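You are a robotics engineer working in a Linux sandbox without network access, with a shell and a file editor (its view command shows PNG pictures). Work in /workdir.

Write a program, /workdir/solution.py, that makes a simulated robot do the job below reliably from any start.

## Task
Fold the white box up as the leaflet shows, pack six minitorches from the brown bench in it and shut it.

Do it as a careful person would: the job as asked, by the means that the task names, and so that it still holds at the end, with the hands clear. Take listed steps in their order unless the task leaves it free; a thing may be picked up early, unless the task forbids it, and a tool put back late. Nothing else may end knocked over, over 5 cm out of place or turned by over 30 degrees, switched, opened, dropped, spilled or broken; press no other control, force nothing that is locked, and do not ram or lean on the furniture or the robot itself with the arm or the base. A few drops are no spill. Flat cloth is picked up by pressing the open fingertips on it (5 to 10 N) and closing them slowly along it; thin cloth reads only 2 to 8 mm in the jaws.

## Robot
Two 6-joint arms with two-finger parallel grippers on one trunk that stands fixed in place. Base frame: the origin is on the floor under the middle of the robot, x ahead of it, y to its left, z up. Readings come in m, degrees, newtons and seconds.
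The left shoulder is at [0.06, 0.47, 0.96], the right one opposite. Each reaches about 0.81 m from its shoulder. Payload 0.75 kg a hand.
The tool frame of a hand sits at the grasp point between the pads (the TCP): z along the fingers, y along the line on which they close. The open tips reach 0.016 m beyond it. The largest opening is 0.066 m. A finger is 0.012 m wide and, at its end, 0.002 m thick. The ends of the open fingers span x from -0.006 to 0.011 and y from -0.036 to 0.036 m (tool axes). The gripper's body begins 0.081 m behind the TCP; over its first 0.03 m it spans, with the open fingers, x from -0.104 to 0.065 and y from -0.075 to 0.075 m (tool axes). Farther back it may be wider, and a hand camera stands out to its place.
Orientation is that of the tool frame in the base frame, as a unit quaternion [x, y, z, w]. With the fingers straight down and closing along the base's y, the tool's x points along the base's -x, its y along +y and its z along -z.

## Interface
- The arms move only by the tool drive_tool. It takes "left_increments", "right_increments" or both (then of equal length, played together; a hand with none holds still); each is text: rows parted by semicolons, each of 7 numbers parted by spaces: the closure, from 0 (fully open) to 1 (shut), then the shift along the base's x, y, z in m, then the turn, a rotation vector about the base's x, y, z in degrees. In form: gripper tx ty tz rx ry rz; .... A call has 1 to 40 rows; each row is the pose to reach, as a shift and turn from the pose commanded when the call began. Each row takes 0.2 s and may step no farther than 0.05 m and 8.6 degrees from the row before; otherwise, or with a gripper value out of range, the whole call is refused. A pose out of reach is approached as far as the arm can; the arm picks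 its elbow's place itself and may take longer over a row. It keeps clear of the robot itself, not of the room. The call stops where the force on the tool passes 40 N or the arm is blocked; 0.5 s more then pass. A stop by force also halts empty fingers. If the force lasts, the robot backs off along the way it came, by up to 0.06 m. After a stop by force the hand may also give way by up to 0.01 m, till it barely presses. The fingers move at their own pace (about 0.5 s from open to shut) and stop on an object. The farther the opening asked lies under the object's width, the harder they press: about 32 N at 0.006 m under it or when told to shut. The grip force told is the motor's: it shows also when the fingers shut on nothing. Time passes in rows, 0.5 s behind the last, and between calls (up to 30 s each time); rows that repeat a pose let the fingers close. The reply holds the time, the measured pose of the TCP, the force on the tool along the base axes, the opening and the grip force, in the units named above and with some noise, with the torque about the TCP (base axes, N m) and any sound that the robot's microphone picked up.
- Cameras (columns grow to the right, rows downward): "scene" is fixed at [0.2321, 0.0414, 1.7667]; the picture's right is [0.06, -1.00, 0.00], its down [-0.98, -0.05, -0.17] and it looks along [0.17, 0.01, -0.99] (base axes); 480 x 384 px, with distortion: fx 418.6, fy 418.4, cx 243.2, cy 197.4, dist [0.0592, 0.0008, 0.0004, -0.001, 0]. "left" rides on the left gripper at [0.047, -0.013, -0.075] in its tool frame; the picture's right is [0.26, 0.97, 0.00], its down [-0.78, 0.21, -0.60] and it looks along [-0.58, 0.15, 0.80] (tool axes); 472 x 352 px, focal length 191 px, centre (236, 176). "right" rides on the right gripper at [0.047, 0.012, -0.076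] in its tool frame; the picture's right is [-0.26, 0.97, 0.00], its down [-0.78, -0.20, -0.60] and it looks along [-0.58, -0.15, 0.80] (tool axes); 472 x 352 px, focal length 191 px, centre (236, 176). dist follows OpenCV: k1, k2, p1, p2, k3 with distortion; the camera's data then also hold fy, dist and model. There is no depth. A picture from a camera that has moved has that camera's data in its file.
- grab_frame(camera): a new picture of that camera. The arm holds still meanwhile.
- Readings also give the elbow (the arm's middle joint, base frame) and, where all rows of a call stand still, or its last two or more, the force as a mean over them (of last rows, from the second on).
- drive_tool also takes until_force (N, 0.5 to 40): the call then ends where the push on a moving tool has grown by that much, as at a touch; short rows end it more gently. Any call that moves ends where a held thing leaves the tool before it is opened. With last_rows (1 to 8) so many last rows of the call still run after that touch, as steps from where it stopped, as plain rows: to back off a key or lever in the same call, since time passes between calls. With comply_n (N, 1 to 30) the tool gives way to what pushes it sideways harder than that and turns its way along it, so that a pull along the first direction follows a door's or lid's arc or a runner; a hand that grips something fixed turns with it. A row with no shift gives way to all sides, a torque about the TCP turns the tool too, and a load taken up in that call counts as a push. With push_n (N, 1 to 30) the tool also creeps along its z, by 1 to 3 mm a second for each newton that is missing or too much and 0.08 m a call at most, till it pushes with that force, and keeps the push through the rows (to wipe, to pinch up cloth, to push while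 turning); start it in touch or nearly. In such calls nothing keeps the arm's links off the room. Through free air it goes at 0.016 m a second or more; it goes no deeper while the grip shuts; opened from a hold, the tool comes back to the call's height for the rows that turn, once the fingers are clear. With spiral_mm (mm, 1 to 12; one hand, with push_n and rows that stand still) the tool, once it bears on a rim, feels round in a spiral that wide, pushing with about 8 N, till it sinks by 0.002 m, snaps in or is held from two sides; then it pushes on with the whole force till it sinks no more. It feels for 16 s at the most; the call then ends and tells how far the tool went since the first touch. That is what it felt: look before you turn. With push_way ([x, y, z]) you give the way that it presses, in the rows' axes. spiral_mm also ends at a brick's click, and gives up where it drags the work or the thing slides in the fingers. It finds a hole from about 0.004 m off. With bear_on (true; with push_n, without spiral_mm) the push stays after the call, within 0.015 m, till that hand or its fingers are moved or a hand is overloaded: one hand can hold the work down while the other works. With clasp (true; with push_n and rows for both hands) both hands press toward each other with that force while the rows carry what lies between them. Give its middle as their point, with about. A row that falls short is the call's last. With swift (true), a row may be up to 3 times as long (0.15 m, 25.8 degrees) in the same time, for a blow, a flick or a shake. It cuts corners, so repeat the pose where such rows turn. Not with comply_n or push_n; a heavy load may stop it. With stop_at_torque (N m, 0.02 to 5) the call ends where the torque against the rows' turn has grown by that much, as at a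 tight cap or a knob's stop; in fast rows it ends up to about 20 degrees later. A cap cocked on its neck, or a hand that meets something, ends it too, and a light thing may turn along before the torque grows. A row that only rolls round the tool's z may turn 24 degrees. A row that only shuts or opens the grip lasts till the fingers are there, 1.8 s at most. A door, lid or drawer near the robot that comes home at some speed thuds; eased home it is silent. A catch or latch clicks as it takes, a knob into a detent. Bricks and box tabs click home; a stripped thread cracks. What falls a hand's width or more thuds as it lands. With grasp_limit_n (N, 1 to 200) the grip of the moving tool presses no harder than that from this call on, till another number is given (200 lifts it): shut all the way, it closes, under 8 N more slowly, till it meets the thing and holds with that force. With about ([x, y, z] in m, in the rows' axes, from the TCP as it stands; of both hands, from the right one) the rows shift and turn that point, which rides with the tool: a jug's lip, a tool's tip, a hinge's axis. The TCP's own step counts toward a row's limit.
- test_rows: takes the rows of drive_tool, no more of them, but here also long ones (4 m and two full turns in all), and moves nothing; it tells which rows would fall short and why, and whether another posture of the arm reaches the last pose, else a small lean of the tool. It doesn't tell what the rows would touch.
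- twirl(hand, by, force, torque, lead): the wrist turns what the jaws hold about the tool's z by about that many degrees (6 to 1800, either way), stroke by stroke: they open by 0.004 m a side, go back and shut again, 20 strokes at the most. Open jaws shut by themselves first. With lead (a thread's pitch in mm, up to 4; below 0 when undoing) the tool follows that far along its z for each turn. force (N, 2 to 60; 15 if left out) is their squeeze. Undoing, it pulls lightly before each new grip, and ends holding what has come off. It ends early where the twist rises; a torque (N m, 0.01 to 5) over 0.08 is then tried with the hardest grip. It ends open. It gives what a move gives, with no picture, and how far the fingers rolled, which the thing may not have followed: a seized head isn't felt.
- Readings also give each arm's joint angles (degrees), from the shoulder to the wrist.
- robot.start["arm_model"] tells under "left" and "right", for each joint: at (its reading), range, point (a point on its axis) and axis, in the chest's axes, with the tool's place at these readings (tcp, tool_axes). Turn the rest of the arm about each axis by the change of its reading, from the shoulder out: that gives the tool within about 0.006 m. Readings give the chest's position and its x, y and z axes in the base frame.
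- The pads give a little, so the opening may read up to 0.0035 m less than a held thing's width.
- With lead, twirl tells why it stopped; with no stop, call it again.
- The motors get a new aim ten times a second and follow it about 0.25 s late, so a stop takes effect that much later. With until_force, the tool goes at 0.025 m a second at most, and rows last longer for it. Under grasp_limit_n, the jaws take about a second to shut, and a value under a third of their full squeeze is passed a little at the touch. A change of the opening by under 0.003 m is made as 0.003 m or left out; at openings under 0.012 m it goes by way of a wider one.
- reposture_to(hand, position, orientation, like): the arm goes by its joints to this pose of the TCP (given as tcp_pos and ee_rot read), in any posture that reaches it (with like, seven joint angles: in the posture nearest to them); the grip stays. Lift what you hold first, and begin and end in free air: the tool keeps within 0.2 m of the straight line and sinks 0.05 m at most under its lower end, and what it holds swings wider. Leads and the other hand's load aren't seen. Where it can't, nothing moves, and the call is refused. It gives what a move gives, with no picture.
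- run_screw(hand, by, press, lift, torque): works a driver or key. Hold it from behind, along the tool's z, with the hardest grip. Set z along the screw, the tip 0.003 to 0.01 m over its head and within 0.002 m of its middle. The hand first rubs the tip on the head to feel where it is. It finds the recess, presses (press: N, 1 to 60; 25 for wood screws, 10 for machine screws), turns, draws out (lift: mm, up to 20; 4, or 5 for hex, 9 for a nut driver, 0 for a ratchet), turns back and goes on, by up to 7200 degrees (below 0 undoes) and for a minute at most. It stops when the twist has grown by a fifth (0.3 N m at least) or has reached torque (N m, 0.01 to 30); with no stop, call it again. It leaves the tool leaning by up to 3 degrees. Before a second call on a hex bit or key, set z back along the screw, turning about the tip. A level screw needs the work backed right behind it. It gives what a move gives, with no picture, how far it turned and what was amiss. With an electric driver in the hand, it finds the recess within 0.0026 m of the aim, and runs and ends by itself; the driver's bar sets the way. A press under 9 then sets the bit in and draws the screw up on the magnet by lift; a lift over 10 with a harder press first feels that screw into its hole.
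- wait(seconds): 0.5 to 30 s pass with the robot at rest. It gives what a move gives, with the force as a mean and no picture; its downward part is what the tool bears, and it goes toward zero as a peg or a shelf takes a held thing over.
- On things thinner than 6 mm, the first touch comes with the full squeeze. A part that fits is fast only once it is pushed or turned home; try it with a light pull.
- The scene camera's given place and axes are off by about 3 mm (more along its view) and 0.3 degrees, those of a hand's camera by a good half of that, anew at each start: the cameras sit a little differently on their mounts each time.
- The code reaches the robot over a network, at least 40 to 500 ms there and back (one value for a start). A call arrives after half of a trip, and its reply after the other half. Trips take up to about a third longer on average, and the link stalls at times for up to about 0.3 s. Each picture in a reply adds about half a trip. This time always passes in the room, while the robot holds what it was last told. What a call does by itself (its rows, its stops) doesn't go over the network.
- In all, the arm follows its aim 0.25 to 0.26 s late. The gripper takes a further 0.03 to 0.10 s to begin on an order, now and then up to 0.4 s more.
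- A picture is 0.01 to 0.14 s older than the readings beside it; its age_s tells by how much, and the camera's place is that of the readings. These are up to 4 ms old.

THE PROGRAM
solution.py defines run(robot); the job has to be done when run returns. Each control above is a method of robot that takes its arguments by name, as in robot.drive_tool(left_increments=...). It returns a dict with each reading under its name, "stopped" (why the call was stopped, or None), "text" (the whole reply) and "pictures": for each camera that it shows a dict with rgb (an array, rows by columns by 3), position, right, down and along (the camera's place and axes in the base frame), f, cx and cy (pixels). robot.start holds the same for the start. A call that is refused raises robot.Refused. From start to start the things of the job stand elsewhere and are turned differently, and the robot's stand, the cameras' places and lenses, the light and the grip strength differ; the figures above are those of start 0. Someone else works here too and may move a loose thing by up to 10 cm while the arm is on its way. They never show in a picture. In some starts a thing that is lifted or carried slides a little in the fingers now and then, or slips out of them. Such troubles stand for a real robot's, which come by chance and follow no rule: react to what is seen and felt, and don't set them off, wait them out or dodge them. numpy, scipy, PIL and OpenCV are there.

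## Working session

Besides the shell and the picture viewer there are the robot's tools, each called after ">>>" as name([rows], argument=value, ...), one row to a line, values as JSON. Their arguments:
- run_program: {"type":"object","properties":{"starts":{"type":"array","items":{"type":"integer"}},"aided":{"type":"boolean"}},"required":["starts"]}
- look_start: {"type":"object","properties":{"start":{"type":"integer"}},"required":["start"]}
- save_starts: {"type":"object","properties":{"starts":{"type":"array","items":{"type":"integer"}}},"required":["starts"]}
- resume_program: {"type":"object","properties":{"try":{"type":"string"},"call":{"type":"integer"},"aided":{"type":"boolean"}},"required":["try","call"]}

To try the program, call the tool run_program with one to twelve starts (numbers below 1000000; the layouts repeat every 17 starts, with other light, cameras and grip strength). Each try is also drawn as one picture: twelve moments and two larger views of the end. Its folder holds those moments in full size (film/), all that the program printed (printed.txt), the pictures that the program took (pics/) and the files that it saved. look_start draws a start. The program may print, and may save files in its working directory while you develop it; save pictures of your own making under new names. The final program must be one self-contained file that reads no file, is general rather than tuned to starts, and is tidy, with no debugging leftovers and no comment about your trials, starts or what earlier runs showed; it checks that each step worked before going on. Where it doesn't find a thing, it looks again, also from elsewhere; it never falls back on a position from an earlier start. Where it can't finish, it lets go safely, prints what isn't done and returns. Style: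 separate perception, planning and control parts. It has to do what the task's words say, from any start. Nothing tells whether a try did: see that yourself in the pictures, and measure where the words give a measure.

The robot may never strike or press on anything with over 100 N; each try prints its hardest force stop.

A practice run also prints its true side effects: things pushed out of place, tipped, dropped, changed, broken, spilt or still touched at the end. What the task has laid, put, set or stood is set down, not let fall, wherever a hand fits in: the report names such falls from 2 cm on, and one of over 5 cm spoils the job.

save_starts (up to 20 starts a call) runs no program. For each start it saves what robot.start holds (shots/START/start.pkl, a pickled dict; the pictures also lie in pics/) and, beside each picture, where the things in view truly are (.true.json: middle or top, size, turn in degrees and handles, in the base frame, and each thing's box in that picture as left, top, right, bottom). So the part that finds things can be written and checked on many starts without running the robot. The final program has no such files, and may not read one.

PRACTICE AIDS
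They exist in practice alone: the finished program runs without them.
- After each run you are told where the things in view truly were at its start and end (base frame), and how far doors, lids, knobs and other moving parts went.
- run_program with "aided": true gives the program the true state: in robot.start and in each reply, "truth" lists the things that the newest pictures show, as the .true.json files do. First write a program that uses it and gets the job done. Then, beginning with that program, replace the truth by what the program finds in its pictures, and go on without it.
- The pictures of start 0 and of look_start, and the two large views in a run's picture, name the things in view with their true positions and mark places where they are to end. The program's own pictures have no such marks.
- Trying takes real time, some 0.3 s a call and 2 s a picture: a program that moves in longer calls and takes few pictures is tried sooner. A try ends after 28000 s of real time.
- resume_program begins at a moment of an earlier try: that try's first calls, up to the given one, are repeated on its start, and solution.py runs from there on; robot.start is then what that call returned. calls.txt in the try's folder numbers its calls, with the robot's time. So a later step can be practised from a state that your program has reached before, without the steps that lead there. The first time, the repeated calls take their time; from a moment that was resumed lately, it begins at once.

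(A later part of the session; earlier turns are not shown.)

>>> run_program(starts=[23,27,28,29,31,39,49,50,41,37,35,34], aided=true)

```text
start 23: the program ran to its end; ended at 1087 s after 419 calls; force stops 0; side effects: none; picture: runs/069_start23/film.png
truly, at the start (base frame, m): white box middle [0.413, 0.16, 0.741], turned 14.0 degrees; minitorch middle [0.306, -0.113, 0.749], turned 7.0 degrees; white box inside top [0.413, 0.162, 0.743], turned 14.0 degrees; minitorch middle [0.457, -0.189, 0.749], turned -4.0 degrees; minitorch middle [0.467, -0.099, 0.749], turned -6.0 degrees; minitorch middle [0.567, -0.158, 0.749], turned 15.0 degrees; minitorch middle [0.607, -0.085, 0.749], turned 6.0 degrees; minitorch middle [0.346, -0.174, 0.749], turned 18.0 degrees; white box left side middle [0.291, 0.13, 0.741], turned to 0.0 degrees (shut 90.0, open 0.0); white box left front ear middle [0.318, 0.021, 0.741], turned to -0.0 degrees (shut 90.0, open 0.0); white box front wall middle [0.44, 0.052, 0.741], turned to -0.0 degrees (shut 90.0, open 0.0); white box wall top middle [0.446, 0.026, 0.741], turned to -0.0 degrees (shut 90.0, open 0.0); white box left back ear middle [0.265, 0.237, 0.741], turned to 0.0 degrees (shut 90.0, open 0.0); white box inner wall middle [0.453, 0.0, 0.741], turned to -0.0 degrees (shut 90.0, open 0.0); white box back wall middle [0.386, 0.268, 0.741], turned to -0.0 degrees (shut 90.0, open 0.0); white box right side middle [0.535, 0.19, 0.741], turned to 0.0 degrees (shut 90.0, open 0.0)
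truly, at the end (base frame, m): white box middle [0.333, 0.126, 0.741], turned 0.0 degrees; white box inside top [0.333, 0.127, 0.743], turned 0.0 degrees; white box back wall middle [0.333, 0.213, 0.766], turned to 87.7 degrees (shut 90.0, open 0.0); black plug middle [0.492, 0.73, 0.746], turned -90.0 degrees
truly, parts that move: white box left side turns from 90 (shut) to 0 (open) degrees: 0 at the start, 0 to 120.6 on the way, 89.5 at the end; white box left front ear turns from 90 (shut) to 0 (open) degrees: -0 at the start, -0.2 to 139.6 on the way, 89.6 at the end; white box front wall turns from 90 (shut) to 0 (open) degrees: -0 at the start, -0.2 to 91.7 on the way, 89.4 at the end; white box wall top turns from 90 (shut) to 0 (open) degrees: -0 at the start, -0.2 to 97.7 on the way, 87 at the end; white box left back ear turns from 90 (shut) to 0 (open) degrees: 0 at the start, 0 to 160.7 on the way, 91.3 at the end; white box inner wall turns from 90 (shut) to 0 (open) degrees: -0 at the start, -0 to 108.6 on the way, 92.2 at the end; white box back wall turns from 90 (shut) to 0 (open) degrees: -0 at the start, -0.2 to 90.6 on the way, 87.7 at the end; white box right side turns from 90 (shut) to 0 (open) degrees: 0 at the start, 0 to 128.8 on the way, 89.5 at the end
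The end

start 27: the program ran to its end; ended at 1170 s after 398 calls; force stops 0; side effects: none; picture: runs/069_start27/film.png
truly, at the start (base frame, m): white box middle [0.441, 0.169, 0.741], turned -2.0 degrees; minitorch middle [0.594, -0.131, 0.749], turned -19.0 degrees; white box inside top [0.441, 0.17, 0.743], turned -2.0 degrees; minitorch middle [0.325, -0.145, 0.749], turned 14.0 degrees; minitorch middle [0.563, -0.066, 0.749], turned -7.0 degrees; minitorch middle [0.319, -0.052, 0.749], turned 4.0 degrees; minitorch middle [0.415, -0.06, 0.749], turned -1.0 degrees; minitorch middle [0.456, -0.12, 0.749], turned 10.0 degrees; white box left front ear middle [0.311, 0.061, 0.741], turned to -0.0 degrees (shut 90.0, open 0.0); white box left side middle [0.316, 0.174, 0.741], turned to 0.0 degrees (shut 90.0, open 0.0); white box front wall middle [0.437, 0.058, 0.741], turned to -0.0 degrees (shut 90.0, open 0.0); white box wall top middle [0.436, 0.031, 0.741], turned to -0.0 degrees (shut 90.0, open 0.0); white box inner wall middle [0.435, 0.004, 0.741], turned to -0.0 degrees (shut 90.0, open 0.0); white box left back ear middle [0.32, 0.284, 0.741], turned to 0.0 degrees (shut 90.0, open 0.0); white box back wall middle [0.446, 0.279, 0.741], turned to -0.0 degrees (shut 90.0, open 0.0); white box right front ear middle [0.562, 0.051, 0.741], turned to -0.0 degrees (shut 90.0, open 0.0)
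truly, at the end (base frame, m): white box middle [0.343, 0.123, 0.741], turned 0.0 degrees; white box inside top [0.343, 0.124, 0.743], turned 0.0 degrees; white box back wall middle [0.342, 0.21, 0.766], turned to 87.6 degrees (shut 90.0, open 0.0)
truly, parts that move: white box left front ear turns from 90 (shut) to 0 (open) degrees: -0 at the start, -0.3 to 139.5 on the way, 89.6 at the end; white box left side turns from 90 (shut) to 0 (open) degrees: 0 at the start, 0 to 117.1 on the way, 89.6 at the end; white box front wall turns from 90 (shut) to 0 (open) degrees: -0 at the start, -1.6 to 91.5 on the way, 89.4 at the end; white box wall top turns from 90 (shut) to 0 (open) degrees: -0 at the start, -0.2 to 97 on the way, 87.2 at the end; white box inner wall turns from 90 (shut) to 0 (open) degrees: -0 at the start, -0 to 107.8 on the way, 91.9 at the end; white box left back ear turns from 90 (shut) to 0 (open) degrees: 0 at the start, 0 to 160.6 on the way, 90.9 at the end; white box back wall turns from 90 (shut) to 0 (open) degrees: -0 at the start, -0.3 to 90.6 on the way, 87.6 at the end; white box right front ear turns from 90 (shut) to 0 (open) degrees: -0 at the start, -0.3 to 140.3 on the way, 89.6 at the end
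Not yet done: shut the box.
The end

start 28: the program ran to its end; ended at 1095 s after 418 calls; force stops 0; side effects: none; picture: runs/069_start28/film.png
truly, at the start (base frame, m): white box middle [0.45, 0.154, 0.741], turned 29.0 degrees; minitorch middle [0.326, -0.194, 0.749], turned 17.0 degrees; white box inside top [0.449, 0.155, 0.743], turned 29.0 degrees; minitorch middle [0.612, -0.125, 0.749], turned 14.0 degrees; minitorch middle [0.458, -0.099, 0.749], turned -7.0 degrees; minitorch middle [0.347, -0.081, 0.749], turned -14.0 degrees; minitorch middle [0.539, -0.238, 0.749], turned 18.0 degrees; minitorch middle [0.42, -0.189, 0.749], turned -1.0 degrees; white box left side middle [0.339, 0.094, 0.741], turned to 0.0 degrees (shut 90.0, open 0.0); white box left front ear middle [0.393, -0.005, 0.742], turned to -0.0 degrees (shut 90.0, open 0.0); white box left back ear middle [0.287, 0.191, 0.742], turned to 0.0 degrees (shut 90.0, open 0.0); white box front wall middle [0.503, 0.057, 0.742], turned to -0.0 degrees (shut 90.0, open 0.0); white box back wall middle [0.397, 0.251, 0.741], turned to 0.0 degrees (shut 90.0, open 0.0); white box wall top middle [0.516, 0.033, 0.742], turned to -0.0 degrees (shut 90.0, open 0.0); white box left lid wing middle [0.243, 0.291, 0.741], turned to 0.0 degrees (shut 90.0, open 0.0); white box inner wall middle [0.529, 0.009, 0.742], turned to -0.0 degrees (shut 90.0, open 0.0)
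truly, at the end (base frame, m): white box middle [0.336, 0.118, 0.741], turned 0.0 degrees; white box inside top [0.336, 0.12, 0.743], turned 0.0 degrees; white box back wall middle [0.336, 0.206, 0.766], turned to 87.6 degrees (shut 90.0, open 0.0)
truly, parts that move: white box left side turns from 90 (shut) to 0 (open) degrees: 0 at the start, 0 to 115.9 on the way, 89.6 at the end; white box left front ear turns from 90 (shut) to 0 (open) degrees: -0 at the start, -0.4 to 139.7 on the way, 89.6 at the end; white box left back ear turns from 90 (shut) to 0 (open) degrees: 0 at the start, 0 to 159.3 on the way, 90 at the end; white box front wall turns from 90 (shut) to 0 (open) degrees: -0 at the start, -0.3 to 91.6 on the way, 89.4 at the end; white box back wall turns from 90 (shut) to 0 (open) degrees: 0 at the start, -0.2 to 90.6 on the way, 87.6 at the end; white box wall top turns from 90 (shut) to 0 (open) degrees: -0 at the start, -0.2 to 96.9 on the way, 86.2 at the end; white box left lid wing turns from 90 (shut) to 0 (open) degrees: 0 at the start, -0.1 to 158.1 on the way, 89.8 at the end; white box inner wall turns from 90 (shut) to 0 (open) degrees: -0 at the start, -0 to 108.5 on the way, 92.9 at the end
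Not yet done: shut the box.
The end

start 29: the program ran to its end; ended at 1109 s after 438 calls; force stops 0; side effects: none; picture: runs/069_start29/film.png
truly, at the start (base frame, m): white box middle [0.415, 0.083, 0.741], turned -16.0 degrees; minitorch middle [0.431, -0.276, 0.749], turned -9.0 degrees; white box inside top [0.415, 0.084, 0.743], turned -16.0 degrees; minitorch middle [0.624, -0.267, 0.749], turned -19.0 degrees; minitorch middle [0.582, -0.098, 0.749], turned -10.0 degrees; minitorch middle [0.359, -0.198, 0.749], turned 4.0 degrees; minitorch middle [0.334, -0.263, 0.749], turned -19.0 degrees; minitorch middle [0.461, -0.193, 0.749], turned 4.0 degrees; white box front wall middle [0.384, -0.024, 0.741], turned to -0.0 degrees (shut 90.0, open 0.0); white box inner wall middle [0.368, -0.076, 0.741], turned to -0.0 degrees (shut 90.0, open 0.0); white box wall top middle [0.376, -0.05, 0.741], turned to -0.0 degrees (shut 90.0, open 0.0); white box left front ear middle [0.263, 0.01, 0.741], turned to -0.0 degrees (shut 90.0, open 0.0); white box left side middle [0.294, 0.118, 0.741], turned to 0.0 degrees (shut 90.0, open 0.0); white box right front ear middle [0.504, -0.061, 0.741], turned to -0.0 degrees (shut 90.0, open 0.0); white box back wall middle [0.446, 0.189, 0.741], turned to -0.0 degrees (shut 90.0, open 0.0); white box right side middle [0.536, 0.047, 0.741], turned to 0.0 degrees (shut 90.0, open 0.0)
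truly, at the end (base frame, m): white box middle [0.341, 0.123, 0.741], turned -2.0 degrees; white box inside top [0.341, 0.125, 0.743], turned -2.0 degrees; black plug middle [0.492, 0.63, 0.746], turned -90.0 degrees; white box back wall middle [0.344, 0.211, 0.766], turned to 87.5 degrees (shut 90.0, open 0.0)
truly, parts that move: white box front wall turns from 90 (shut) to 0 (open) degrees: -0 at the start, -0.8 to 91.7 on the way, 89.4 at the end; white box inner wall turns from 90 (shut) to 0 (open) degrees: -0 at the start, -0 to 108 on the way, 93.2 at the end; white box wall top turns from 90 (shut) to 0 (open) degrees: -0 at the start, -0.2 to 97.6 on the way, 85.9 at the end; white box left front ear turns from 90 (shut) to 0 (open) degrees: -0 at the start, -0.2 to 139.4 on the way, 89.6 at the end; white box left side turns from 90 (shut) to 0 (open) degrees: 0 at the start, 0 to 115.7 on the way, 89.5 at the end; white box right front ear turns from 90 (shut) to 0 (open) degrees: -0 at the start, -0.5 to 140.4 on the way, 89.6 at the end; white box back wall turns from 90 (shut) to 0 (open) degrees: -0 at the start, -0.2 to 90.5 on the way, 87.5 at the end; white box right side turns from 90 (shut) to 0 (open) degrees: 0 at the start, 0 to 124.1 on the way, 89.5 at the end
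The end

start 31: the program ran to its end; ended at 1117 s after 446 calls; force stops 0; side effects: none; picture: runs/069_start31/film.png
truly, at the start (base frame, m): white box middle [0.419, 0.134, 0.741], turned 13.0 degrees; minitorch middle [0.423, -0.244, 0.749], turned 14.0 degrees; white box inside top [0.418, 0.135, 0.743], turned 13.0 degrees; minitorch middle [0.454, -0.142, 0.749], turned 21.0 degrees; minitorch middle [0.312, -0.119, 0.749], turned -27.0 degrees; minitorch middle [0.597, -0.17, 0.749], turned 1.0 degrees; minitorch middle [0.571, -0.249, 0.749], turned 7.0 degrees; minitorch middle [0.318, -0.213, 0.749], turned -2.0 degrees; white box left side middle [0.297, 0.105, 0.741], turned to 0.0 degrees (shut 90.0, open 0.0); white box left front ear middle [0.323, -0.005, 0.741], turned to -0.0 degrees (shut 90.0, open 0.0); white box front wall middle [0.444, 0.026, 0.741], turned to -0.0 degrees (shut 90.0, open 0.0); white box inner wall middle [0.457, -0.027, 0.741], turned to -0.0 degrees (shut 90.0, open 0.0); white box wall top middle [0.451, -0.001, 0.741], turned to -0.0 degrees (shut 90.0, open 0.0); white box left back ear middle [0.271, 0.212, 0.741], turned to 0.0 degrees (shut 90.0, open 0.0); white box back wall middle [0.393, 0.241, 0.741], turned to -0.0 degrees (shut 90.0, open 0.0); white box right side middle [0.541, 0.163, 0.741], turned to 0.0 degrees (shut 90.0, open 0.0)
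truly, at the end (base frame, m): white box middle [0.332, 0.119, 0.741], turned 0.0 degrees; white box inside top [0.332, 0.121, 0.743], turned 0.0 degrees; white box back wall middle [0.333, 0.205, 0.766], turned to 90.5 degrees (shut 90.0, open 0.0)
truly, parts that move: white box left side turns from 90 (shut) to 0 (open) degrees: 0 at the start, 0 to 115.6 on the way, 89.5 at the end; white box left front ear turns from 90 (shut) to 0 (open) degrees: -0 at the start, -0 to 140 on the way, 89.6 at the end; white box front wall turns from 90 (shut) to 0 (open) degrees: -0 at the start, -0.6 to 91.7 on the way, 89.4 at the end; white box inner wall turns from 90 (shut) to 0 (open) degrees: -0 at the start, -0 to 109.7 on the way, 93.2 at the end; white box wall top turns from 90 (shut) to 0 (open) degrees: -0 at the start, -0.2 to 97.5 on the way, 85.9 at the end; white box left back ear turns from 90 (shut) to 0 (open) degrees: 0 at the start, -0.1 to 160.2 on the way, 92.4 at the end; white box back wall turns from 90 (shut) to 0 (open) degrees: -0 at the start, -0.4 to 90.6 on the way, 90.5 at the end; white box right side turns from 90 (shut) to 0 (open) degrees: 0 at the start, 0 to 116 on the way, 89.5 at the end
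A mishap (fold up the side walls): the box is not where it was.
A mishap (fold in the far front ear): the box is not where it was.
A mishap (fold up the front wall): the box is not where it was.
The end

start 39: the program ran to its end; ended at 1045 s after 411 calls; force stops 0; side effects: none; picture: runs/069_start39/film.png
truly, at the start (base frame, m): white box middle [0.492, 0.245, 0.741], turned -20.0 degrees; minitorch middle [0.541, 0.003, 0.749], turned 2.0 degrees; white box inside top [0.493, 0.246, 0.743], turned -20.0 degrees; minitorch middle [0.641, -0.084, 0.749], turned 27.0 degrees; minitorch middle [0.382, -0.16, 0.749], turned 14.0 degrees; minitorch middle [0.535, -0.083, 0.749], turned 31.0 degrees; minitorch middle [0.493, -0.17, 0.749], turned -2.0 degrees; minitorch middle [0.373, -0.078, 0.749], turned -11.0 degrees; white box left front ear middle [0.336, 0.182, 0.741], turned to -0.0 degrees (shut 90.0, open 0.0); white box inner wall middle [0.436, 0.09, 0.741], turned to -0.0 degrees (shut 90.0, open 0.0); white box wall top middle [0.445, 0.115, 0.741], turned to -0.0 degrees (shut 90.0, open 0.0); white box front wall middle [0.454, 0.141, 0.741], turned to -0.0 degrees (shut 90.0, open 0.0); white box left side middle [0.374, 0.288, 0.741], turned to 0.0 degrees (shut 90.0, open 0.0); white box right front ear middle [0.572, 0.096, 0.741], turned to -0.0 degrees (shut 90.0, open 0.0); white box left back ear middle [0.412, 0.391, 0.741], turned to 0.0 degrees (shut 90.0, open 0.0); white box right side middle [0.61, 0.202, 0.741], turned to 0.0 degrees (shut 90.0, open 0.0)
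truly, at the end (base frame, m): white box middle [0.336, 0.12, 0.741], turned 1.0 degrees; white box inside top [0.336, 0.122, 0.743], turned 1.0 degrees; white box back wall middle [0.334, 0.208, 0.766], turned to 87.6 degrees (shut 90.0, open 0.0)
truly, parts that move: white box left front ear turns from 90 (shut) to 0 (open) degrees: -0 at the start, -0.2 to 139.2 on the way, 89.6 at the end; white box inner wall turns from 90 (shut) to 0 (open) degrees: -0 at the start, -0 to 109.3 on the way, 91.5 at the end; white box wall top turns from 90 (shut) to 0 (open) degrees: -0 at the start, -0.2 to 97.6 on the way, 87.6 at the end; white box front wall turns from 90 (shut) to 0 (open) degrees: -0 at the start, -0.5 to 91.6 on the way, 89.4 at the end; white box left side turns from 90 (shut) to 0 (open) degrees: 0 at the start, 0 to 116.6 on the way, 89.5 at the end; white box right front ear turns from 90 (shut) to 0 (open) degrees: -0 at the start, -0.2 to 140.3 on the way, 89.6 at the end; white box left back ear turns from 90 (shut) to 0 (open) degrees: 0 at the start, 0 to 160.9 on the way, 90.5 at the end; white box right side turns from 90 (shut) to 0 (open) degrees: 0 at the start, 0 to 123.4 on the way, 89.4 at the end
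! not seen
The end

start 49: the program ran to its end; ended at 1300 s after 465 calls; force stops 0; side effects: none; picture: runs/069_start49/film.png
truly, at the start (base frame, m): white box middle [0.456, 0.08, 0.741], turned 13.0 degrees; minitorch middle [0.449, -0.163, 0.749], turned 0.0 degrees; white box inside top [0.456, 0.082, 0.743], turned 13.0 degrees; minitorch middle [0.599, -0.152, 0.749], turned 18.0 degrees; minitorch middle [0.454, -0.239, 0.749], turned 19.0 degrees; minitorch middle [0.318, -0.129, 0.749], turned -11.0 degrees; minitorch middle [0.348, -0.237, 0.749], turned 20.0 degrees; minitorch middle [0.593, -0.246, 0.749], turned -14.0 degrees; white box left side middle [0.333, 0.053, 0.741], turned to 0.0 degrees (shut 90.0, open 0.0); white box left front ear middle [0.358, -0.057, 0.741], turned to -0.0 degrees (shut 90.0, open 0.0); white box left back ear middle [0.309, 0.16, 0.741], turned to 0.0 degrees (shut 90.0, open 0.0); white box front wall middle [0.48, -0.028, 0.741], turned to -0.0 degrees (shut 90.0, open 0.0); white box back wall middle [0.432, 0.188, 0.741], turned to -0.0 degrees (shut 90.0, open 0.0); white box wall top middle [0.486, -0.055, 0.741], turned to -0.0 degrees (shut 90.0, open 0.0); white box inner wall middle [0.492, -0.081, 0.741], turned to -0.0 degrees (shut 90.0, open 0.0); white box left lid wing middle [0.295, 0.269, 0.741], turned to 0.0 degrees (shut 90.0, open 0.0)
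truly, at the end (base frame, m): white box inside top [0.331, 0.123, 0.743], turned 0.0 degrees; black plug middle [0.492, 0.68, 0.746], turned -90.0 degrees; white box back wall middle [0.332, 0.209, 0.766], turned to 87.6 degrees (shut 90.0, open 0.0)
truly, parts that move: white box left side turns from 90 (shut) to 0 (open) degrees: 0 at the start, 0 to 116.8 on the way, 89.5 at the end; white box left front ear turns from 90 (shut) to 0 (open) degrees: -0 at the start, -0.2 to 139.4 on the way, 89.6 at the end; white box left back ear turns from 90 (shut) to 0 (open) degrees: 0 at the start, 0 to 159.2 on the way, 90.8 at the end; white box front wall turns from 90 (shut) to 0 (open) degrees: -0 at the start, -0.6 to 91.6 on the way, 89.4 at the end; white box back wall turns from 90 (shut) to 0 (open) degrees: -0 at the start, -0.3 to 90.6 on the way, 87.6 at the end; white box wall top turns from 90 (shut) to 0 (open) degrees: -0 at the start, -0.2 to 96.5 on the way, 86.4 at the end; white box inner wall turns from 90 (shut) to 0 (open) degrees: -0 at the start, -0 to 108.9 on the way, 92.7 at the end; white box left lid wing turns from 90 (shut) to 0 (open) degrees: 0 at the start, -0.2 to 156.5 on the way, 88.5 at the end
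A mishap (pack six torches): the box is not where it was.
A mishap (pack six torches): the box is not where it was.
The end

start 50: the program ran to its end; ended at 1098 s after 417 calls; force stops 0; side effects: none; picture: runs/069_start50/film.png
truly, at the start (base frame, m): white box middle [0.416, 0.111, 0.741], turned 17.0 degrees; minitorch middle [0.628, -0.207, 0.749], turned 0.0 degrees; white box inside top [0.415, 0.112, 0.743], turned 17.0 degrees; minitorch middle [0.319, -0.118, 0.749], turned 9.0 degrees; minitorch middle [0.555, -0.135, 0.749], turned 0.0 degrees; minitorch middle [0.324, -0.195, 0.749], turned 7.0 degrees; minitorch middle [0.45, -0.134, 0.749], turned -11.0 degrees; minitorch middle [0.469, -0.214, 0.749], turned -2.0 degrees; white box left side middle [0.296, 0.074, 0.741], turned to 0.0 degrees (shut 90.0, open 0.0); white box left back ear middle [0.263, 0.179, 0.741], turned to 0.0 degrees (shut 90.0, open 0.0); white box back wall middle [0.383, 0.217, 0.741], turned to -0.0 degrees (shut 90.0, open 0.0); white box left front ear middle [0.329, -0.033, 0.741], turned to -0.0 degrees (shut 90.0, open 0.0); white box front wall middle [0.448, 0.005, 0.741], turned to -0.0 degrees (shut 90.0, open 0.0); white box wall top middle [0.456, -0.021, 0.741], turned to -0.0 degrees (shut 90.0, open 0.0); white box inner wall middle [0.464, -0.047, 0.741], turned to -0.0 degrees (shut 90.0, open 0.0); white box right side middle [0.536, 0.148, 0.741], turned to 0.0 degrees (shut 90.0, open 0.0)
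truly, at the end (base frame, m): white box inside top [0.333, 0.124, 0.743], turned 1.0 degrees; white box back wall middle [0.332, 0.209, 0.766], turned to 89.6 degrees (shut 90.0, open 0.0)
truly, parts that move: white box left side turns from 90 (shut) to 0 (open) degrees: 0 at the start, 0 to 120.7 on the way, 89.5 at the end; white box left back ear turns from 90 (shut) to 0 (open) degrees: 0 at the start, 0 to 159.9 on the way, 92.4 at the end; white box back wall turns from 90 (shut) to 0 (open) degrees: -0 at the start, -0.3 to 90.6 on the way, 89.6 at the end; white box left front ear turns from 90 (shut) to 0 (open) degrees: -0 at the start, -0.3 to 139.6 on the way, 89.6 at the end; white box front wall turns from 90 (shut) to 0 (open) degrees: -0 at the start, -1 to 91.4 on the way, 89.4 at the end; white box wall top turns from 90 (shut) to 0 (open) degrees: -0 at the start, -0.2 to 96.7 on the way, 86.4 at the end; white box inner wall turns from 90 (shut) to 0 (open) degrees: -0 at the start, -0 to 108.7 on the way, 92.7 at the end; white box right side turns from 90 (shut) to 0 (open) degrees: 0 at the start, 0 to 117 on the way, 89.5 at the end
! not seen
The end

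start 41: the program ran to its end; ended at 1136 s after 407 calls; force stops 0; side effects: none; picture: runs/069_start41/film.png
truly, at the start (base frame, m): white box middle [0.4, 0.202, 0.741], turned -13.0 degrees; minitorch middle [0.35, -0.117, 0.749], turned 9.0 degrees; white box inside top [0.4, 0.203, 0.743], turned -13.0 degrees; minitorch middle [0.563, -0.014, 0.749], turned 2.0 degrees; minitorch middle [0.567, -0.07, 0.749], turned 5.0 degrees; minitorch middle [0.319, -0.021, 0.749], turned 3.0 degrees; minitorch middle [0.436, -0.062, 0.749], turned 3.0 degrees; minitorch middle [0.468, -0.15, 0.749], turned 1.0 degrees; white box front wall middle [0.375, 0.094, 0.741], turned to -0.0 degrees (shut 90.0, open 0.0); white box left side middle [0.277, 0.23, 0.741], turned to 0.0 degrees (shut 90.0, open 0.0); white box wall top middle [0.369, 0.067, 0.741], turned to -0.0 degrees (shut 90.0, open 0.0); white box back wall middle [0.425, 0.31, 0.741], turned to -0.0 degrees (shut 90.0, open 0.0); white box left front ear middle [0.253, 0.12, 0.741], turned to -0.0 degrees (shut 90.0, open 0.0); white box inner wall middle [0.363, 0.041, 0.741], turned to -0.0 degrees (shut 90.0, open 0.0); white box right side middle [0.523, 0.174, 0.741], turned to 0.0 degrees (shut 90.0, open 0.0); white box right front ear middle [0.498, 0.064, 0.741], turned to -0.0 degrees (shut 90.0, open 0.0)
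truly, at the end (base frame, m): white box middle [0.34, 0.119, 0.741], turned 0.0 degrees; white box inside top [0.34, 0.12, 0.743], turned 0.0 degrees; white box back wall middle [0.339, 0.206, 0.766], turned to 87.6 degrees (shut 90.0, open 0.0)
truly, parts that move: white box front wall turns from 90 (shut) to 0 (open) degrees: -0 at the start, -1.2 to 91.6 on the way, 89.4 at the end; white box left side turns from 90 (shut) to 0 (open) degrees: 0 at the start, 0 to 116.2 on the way, 89.5 at the end; white box wall top turns from 90 (shut) to 0 (open) degrees: -0 at the start, -0.2 to 96.6 on the way, 86.9 at the end; white box back wall turns from 90 (shut) to 0 (open) degrees: -0 at the start, -0.3 to 90.6 on the way, 87.6 at the end; white box left front ear turns from 90 (shut) to 0 (open) degrees: -0 at the start, -0.3 to 139.4 on the way, 89.6 at the end; white box inner wall turns from 90 (shut) to 0 (open) degrees: -0 at the start, -0 to 109.2 on the way, 92.3 at the end; white box right side turns from 90 (shut) to 0 (open) degrees: 0 at the start, 0 to 117.7 on the way, 89.5 at the end; white box right front ear turns from 90 (shut) to 0 (open) degrees: -0 at the start, -0.3 to 140.2 on the way, 89.6 at the end
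! not seen
The end

start 37: the program ran to its end; ended at 1140 s after 420 calls; force stops 0; side effects: none; picture: runs/069_start37/film.png
truly, at the start (base frame, m): white box middle [0.459, 0.229, 0.741], turned 20.0 degrees; minitorch middle [0.586, 0.016, 0.749], turned 21.0 degrees; white box inside top [0.458, 0.231, 0.743], turned 20.0 degrees; minitorch middle [0.451, -0.039, 0.749], turned -2.0 degrees; minitorch middle [0.349, -0.066, 0.749], turned -33.0 degrees; minitorch middle [0.308, 0.018, 0.749], turned 11.0 degrees; minitorch middle [0.435, -0.143, 0.749], turned 19.0 degrees; minitorch middle [0.593, -0.092, 0.749], turned 11.0 degrees; white box left side middle [0.341, 0.186, 0.741], turned to 0.0 degrees (shut 90.0, open 0.0); white box left front ear middle [0.38, 0.08, 0.741], turned to -0.0 degrees (shut 90.0, open 0.0); white box left back ear middle [0.303, 0.289, 0.741], turned to 0.0 degrees (shut 90.0, open 0.0); white box front wall middle [0.498, 0.126, 0.741], turned to -0.0 degrees (shut 90.0, open 0.0); white box wall top middle [0.507, 0.1, 0.741], turned to -0.0 degrees (shut 90.0, open 0.0); white box back wall middle [0.421, 0.333, 0.741], turned to -0.0 degrees (shut 90.0, open 0.0); white box inner wall middle [0.516, 0.075, 0.741], turned to -0.0 degrees (shut 90.0, open 0.0); white box right side middle [0.577, 0.273, 0.741], turned to 0.0 degrees (shut 90.0, open 0.0)
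truly, at the end (base frame, m): white box middle [0.335, 0.121, 0.741], turned 0.0 degrees; white box inside top [0.335, 0.123, 0.743], turned 0.0 degrees; white box back wall middle [0.335, 0.209, 0.766], turned to 87.5 degrees (shut 90.0, open 0.0)
truly, parts that move: white box left side turns from 90 (shut) to 0 (open) degrees: 0 at the start, 0 to 122.2 on the way, 89.6 at the end; white box left front ear turns from 90 (shut) to 0 (open) degrees: -0 at the start, -0.3 to 139.5 on the way, 89.6 at the end; white box left back ear turns from 90 (shut) to 0 (open) degrees: 0 at the start, 0 to 160.1 on the way, 90.2 at the end; white box front wall turns from 90 (shut) to 0 (open) degrees: -0 at the start, -0.8 to 91.5 on the way, 89.4 at the end; white box wall top turns from 90 (shut) to 0 (open) degrees: -0 at the start, -0.2 to 96.8 on the way, 86.8 at the end; white box back wall turns from 90 (shut) to 0 (open) degrees: -0 at the start, -0.3 to 90.6 on the way, 87.5 at the end; white box inner wall turns from 90 (shut) to 0 (open) degrees: -0 at the start, -0 to 109.5 on the way, 92.4 at the end; white box right side turns from 90 (shut) to 0 (open) degrees: 0 at the start, 0 to 123.8 on the way, 89.5 at the end
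The end

start 35: the program ran to its end; ended at 1120 s after 425 calls; force stops 0; side effects: none; picture: runs/069_start35/film.png
truly, at the start (base frame, m): white box middle [0.425, 0.078, 0.741], turned -12.0 degrees; minitorch middle [0.328, -0.228, 0.749], turned 5.0 degrees; white box inside top [0.426, 0.08, 0.743], turned -12.0 degrees; minitorch middle [0.326, -0.166, 0.749], turned 0.0 degrees; minitorch middle [0.461, -0.165, 0.749], turned -4.0 degrees; minitorch middle [0.57, -0.227, 0.749], turned 2.0 degrees; minitorch middle [0.554, -0.138, 0.749], turned 1.0 degrees; minitorch middle [0.464, -0.225, 0.749], turned 1.0 degrees; white box inner wall middle [0.39, -0.083, 0.741], turned to -0.0 degrees (shut 90.0, open 0.0); white box left front ear middle [0.279, -0.005, 0.741], turned to -0.0 degrees (shut 90.0, open 0.0); white box left side middle [0.303, 0.105, 0.741], turned to 0.0 degrees (shut 90.0, open 0.0); white box wall top middle [0.396, -0.057, 0.741], turned to -0.0 degrees (shut 90.0, open 0.0); white box right front ear middle [0.524, -0.059, 0.741], turned to -0.0 degrees (shut 90.0, open 0.0); white box front wall middle [0.402, -0.03, 0.741], turned to -0.0 degrees (shut 90.0, open 0.0); white box left back ear middle [0.326, 0.213, 0.741], turned to 0.0 degrees (shut 90.0, open 0.0); white box back wall middle [0.449, 0.186, 0.741], turned to -0.0 degrees (shut 90.0, open 0.0)
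truly, at the end (base frame, m): white box middle [0.341, 0.119, 0.741], turned 0.0 degrees; white box inside top [0.341, 0.12, 0.743], turned 0.0 degrees; black plug middle [0.492, 0.68, 0.746], turned -90.0 degrees; white box back wall middle [0.34, 0.206, 0.766], turned to 87.4 degrees (shut 90.0, open 0.0)
truly, parts that move: white box inner wall turns from 90 (shut) to 0 (open) degrees: -0 at the start, -0 to 107.4 on the way, 92.4 at the end; white box left front ear turns from 90 (shut) to 0 (open) degrees: -0 at the start, -0.4 to 139.6 on the way, 89.6 at the end; white box left side turns from 90 (shut) to 0 (open) degrees: 0 at the start, 0 to 116.3 on the way, 89.5 at the end; white box wall top turns from 90 (shut) to 0 (open) degrees: -0 at the start, -0.2 to 98.1 on the way, 86.7 at the end; white box right front ear turns from 90 (shut) to 0 (open) degrees: -0 at the start, -0.2 to 140 on the way, 89.6 at the end; white box front wall turns from 90 (shut) to 0 (open) degrees: -0 at the start, -1.4 to 91.6 on the way, 89.4 at the end; white box left back ear turns from 90 (shut) to 0 (open) degrees: 0 at the start, 0 to 160.1 on the way, 90.1 at the end; white box back wall turns from 90 (shut) to 0 (open) degrees: -0 at the start, -0.4 to 90.5 on the way, 87.4 at the end
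The end

start 34: the program ran to its end; ended at 1155 s after 453 calls; force stops 0; side effects: none; picture: runs/069_start34/film.png
truly, at the start (base frame, m): white box middle [0.453, 0.084, 0.741], turned 4.0 degrees; minitorch middle [0.413, -0.22, 0.749], turned 10.0 degrees; white box inside top [0.453, 0.086, 0.743], turned 4.0 degrees; minitorch middle [0.619, -0.194, 0.749], turned 16.0 degrees; minitorch middle [0.356, -0.164, 0.749], turned -7.0 degrees; minitorch middle [0.314, -0.24, 0.749], turned 4.0 degrees; minitorch middle [0.605, -0.136, 0.749], turned -3.0 degrees; minitorch middle [0.457, -0.165, 0.749], turned -4.0 degrees; white box left side middle [0.328, 0.075, 0.741], turned to 0.0 degrees (shut 90.0, open 0.0); white box left back ear middle [0.32, 0.184, 0.741], turned to 0.0 degrees (shut 90.0, open 0.0); white box left front ear middle [0.336, -0.038, 0.741], turned to -0.0 degrees (shut 90.0, open 0.0); white box back wall middle [0.445, 0.194, 0.741], turned to -0.0 degrees (shut 90.0, open 0.0); white box front wall middle [0.462, -0.026, 0.741], turned to -0.0 degrees (shut 90.0, open 0.0); white box wall top middle [0.464, -0.054, 0.741], turned to -0.0 degrees (shut 90.0, open 0.0); white box left lid wing middle [0.321, 0.294, 0.741], turned to 0.0 degrees (shut 90.0, open 0.0); white box inner wall middle [0.466, -0.081, 0.741], turned to -0.0 degrees (shut 90.0, open 0.0)
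truly, at the end (base frame, m): white box middle [0.336, 0.119, 0.741], turned 0.0 degrees; white box inside top [0.336, 0.121, 0.743], turned 0.0 degrees; white box back wall middle [0.336, 0.206, 0.766], turned to 89.5 degrees (shut 90.0, open 0.0)
truly, parts that move: white box left side turns from 90 (shut) to 0 (open) degrees: 0 at the start, 0 to 117 on the way, 89.5 at the end; white box left back ear turns from 90 (shut) to 0 (open) degrees: 0 at the start, 0 to 159.8 on the way, 92 at the end; white box left front ear turns from 90 (shut) to 0 (open) degrees: -0 at the start, -0.2 to 140.2 on the way, 89.6 at the end; white box back wall turns from 90 (shut) to 0 (open) degrees: -0 at the start, -0.8 to 90.5 on the way, 89.5 at the end; white box front wall turns from 90 (shut) to 0 (open) degrees: -0 at the start, -0.7 to 91.6 on the way, 89.4 at the end; white box wall top turns from 90 (shut) to 0 (open) degrees: -0 at the start, -0.2 to 96.6 on the way, 86.5 at the end; white box left lid wing turns from 90 (shut) to 0 (open) degrees: 0 at the start, -0.6 to 158.2 on the way, 88.8 at the end; white box inner wall turns from 90 (shut) to 0 (open) degrees: -0 at the start, -0 to 109.4 on the way, 92.7 at the end
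The end
```

```bash
cd /workdir && ls && wc -l src/*.py && ls runs | tail -30
```

```text
__pycache__
exp
mk.sh
mont.py
out.sh
pics
runs
shots
solution.py
src
src_old1
src_old2
src_old3
start0
v
   351 src/a_geom.py
   465 src/b_see.py
   339 src/c_plan.py
   213 src/d_ctl.py
   795 src/e_job.py
  2163 total
066_start19
066_start4
066_start6
066_start7
066_start8
067_start17
067_start18
067_start2
067_start20
067_start21
067_start22
067_start24
067_start25
067_start26
067_start30
067_start32
067_start33
068_start8
069_start23
069_start27
069_start28
069_start29
069_start31
069_start34
069_start35
069_start37
069_start39
069_start41
069_start49
069_start50
```

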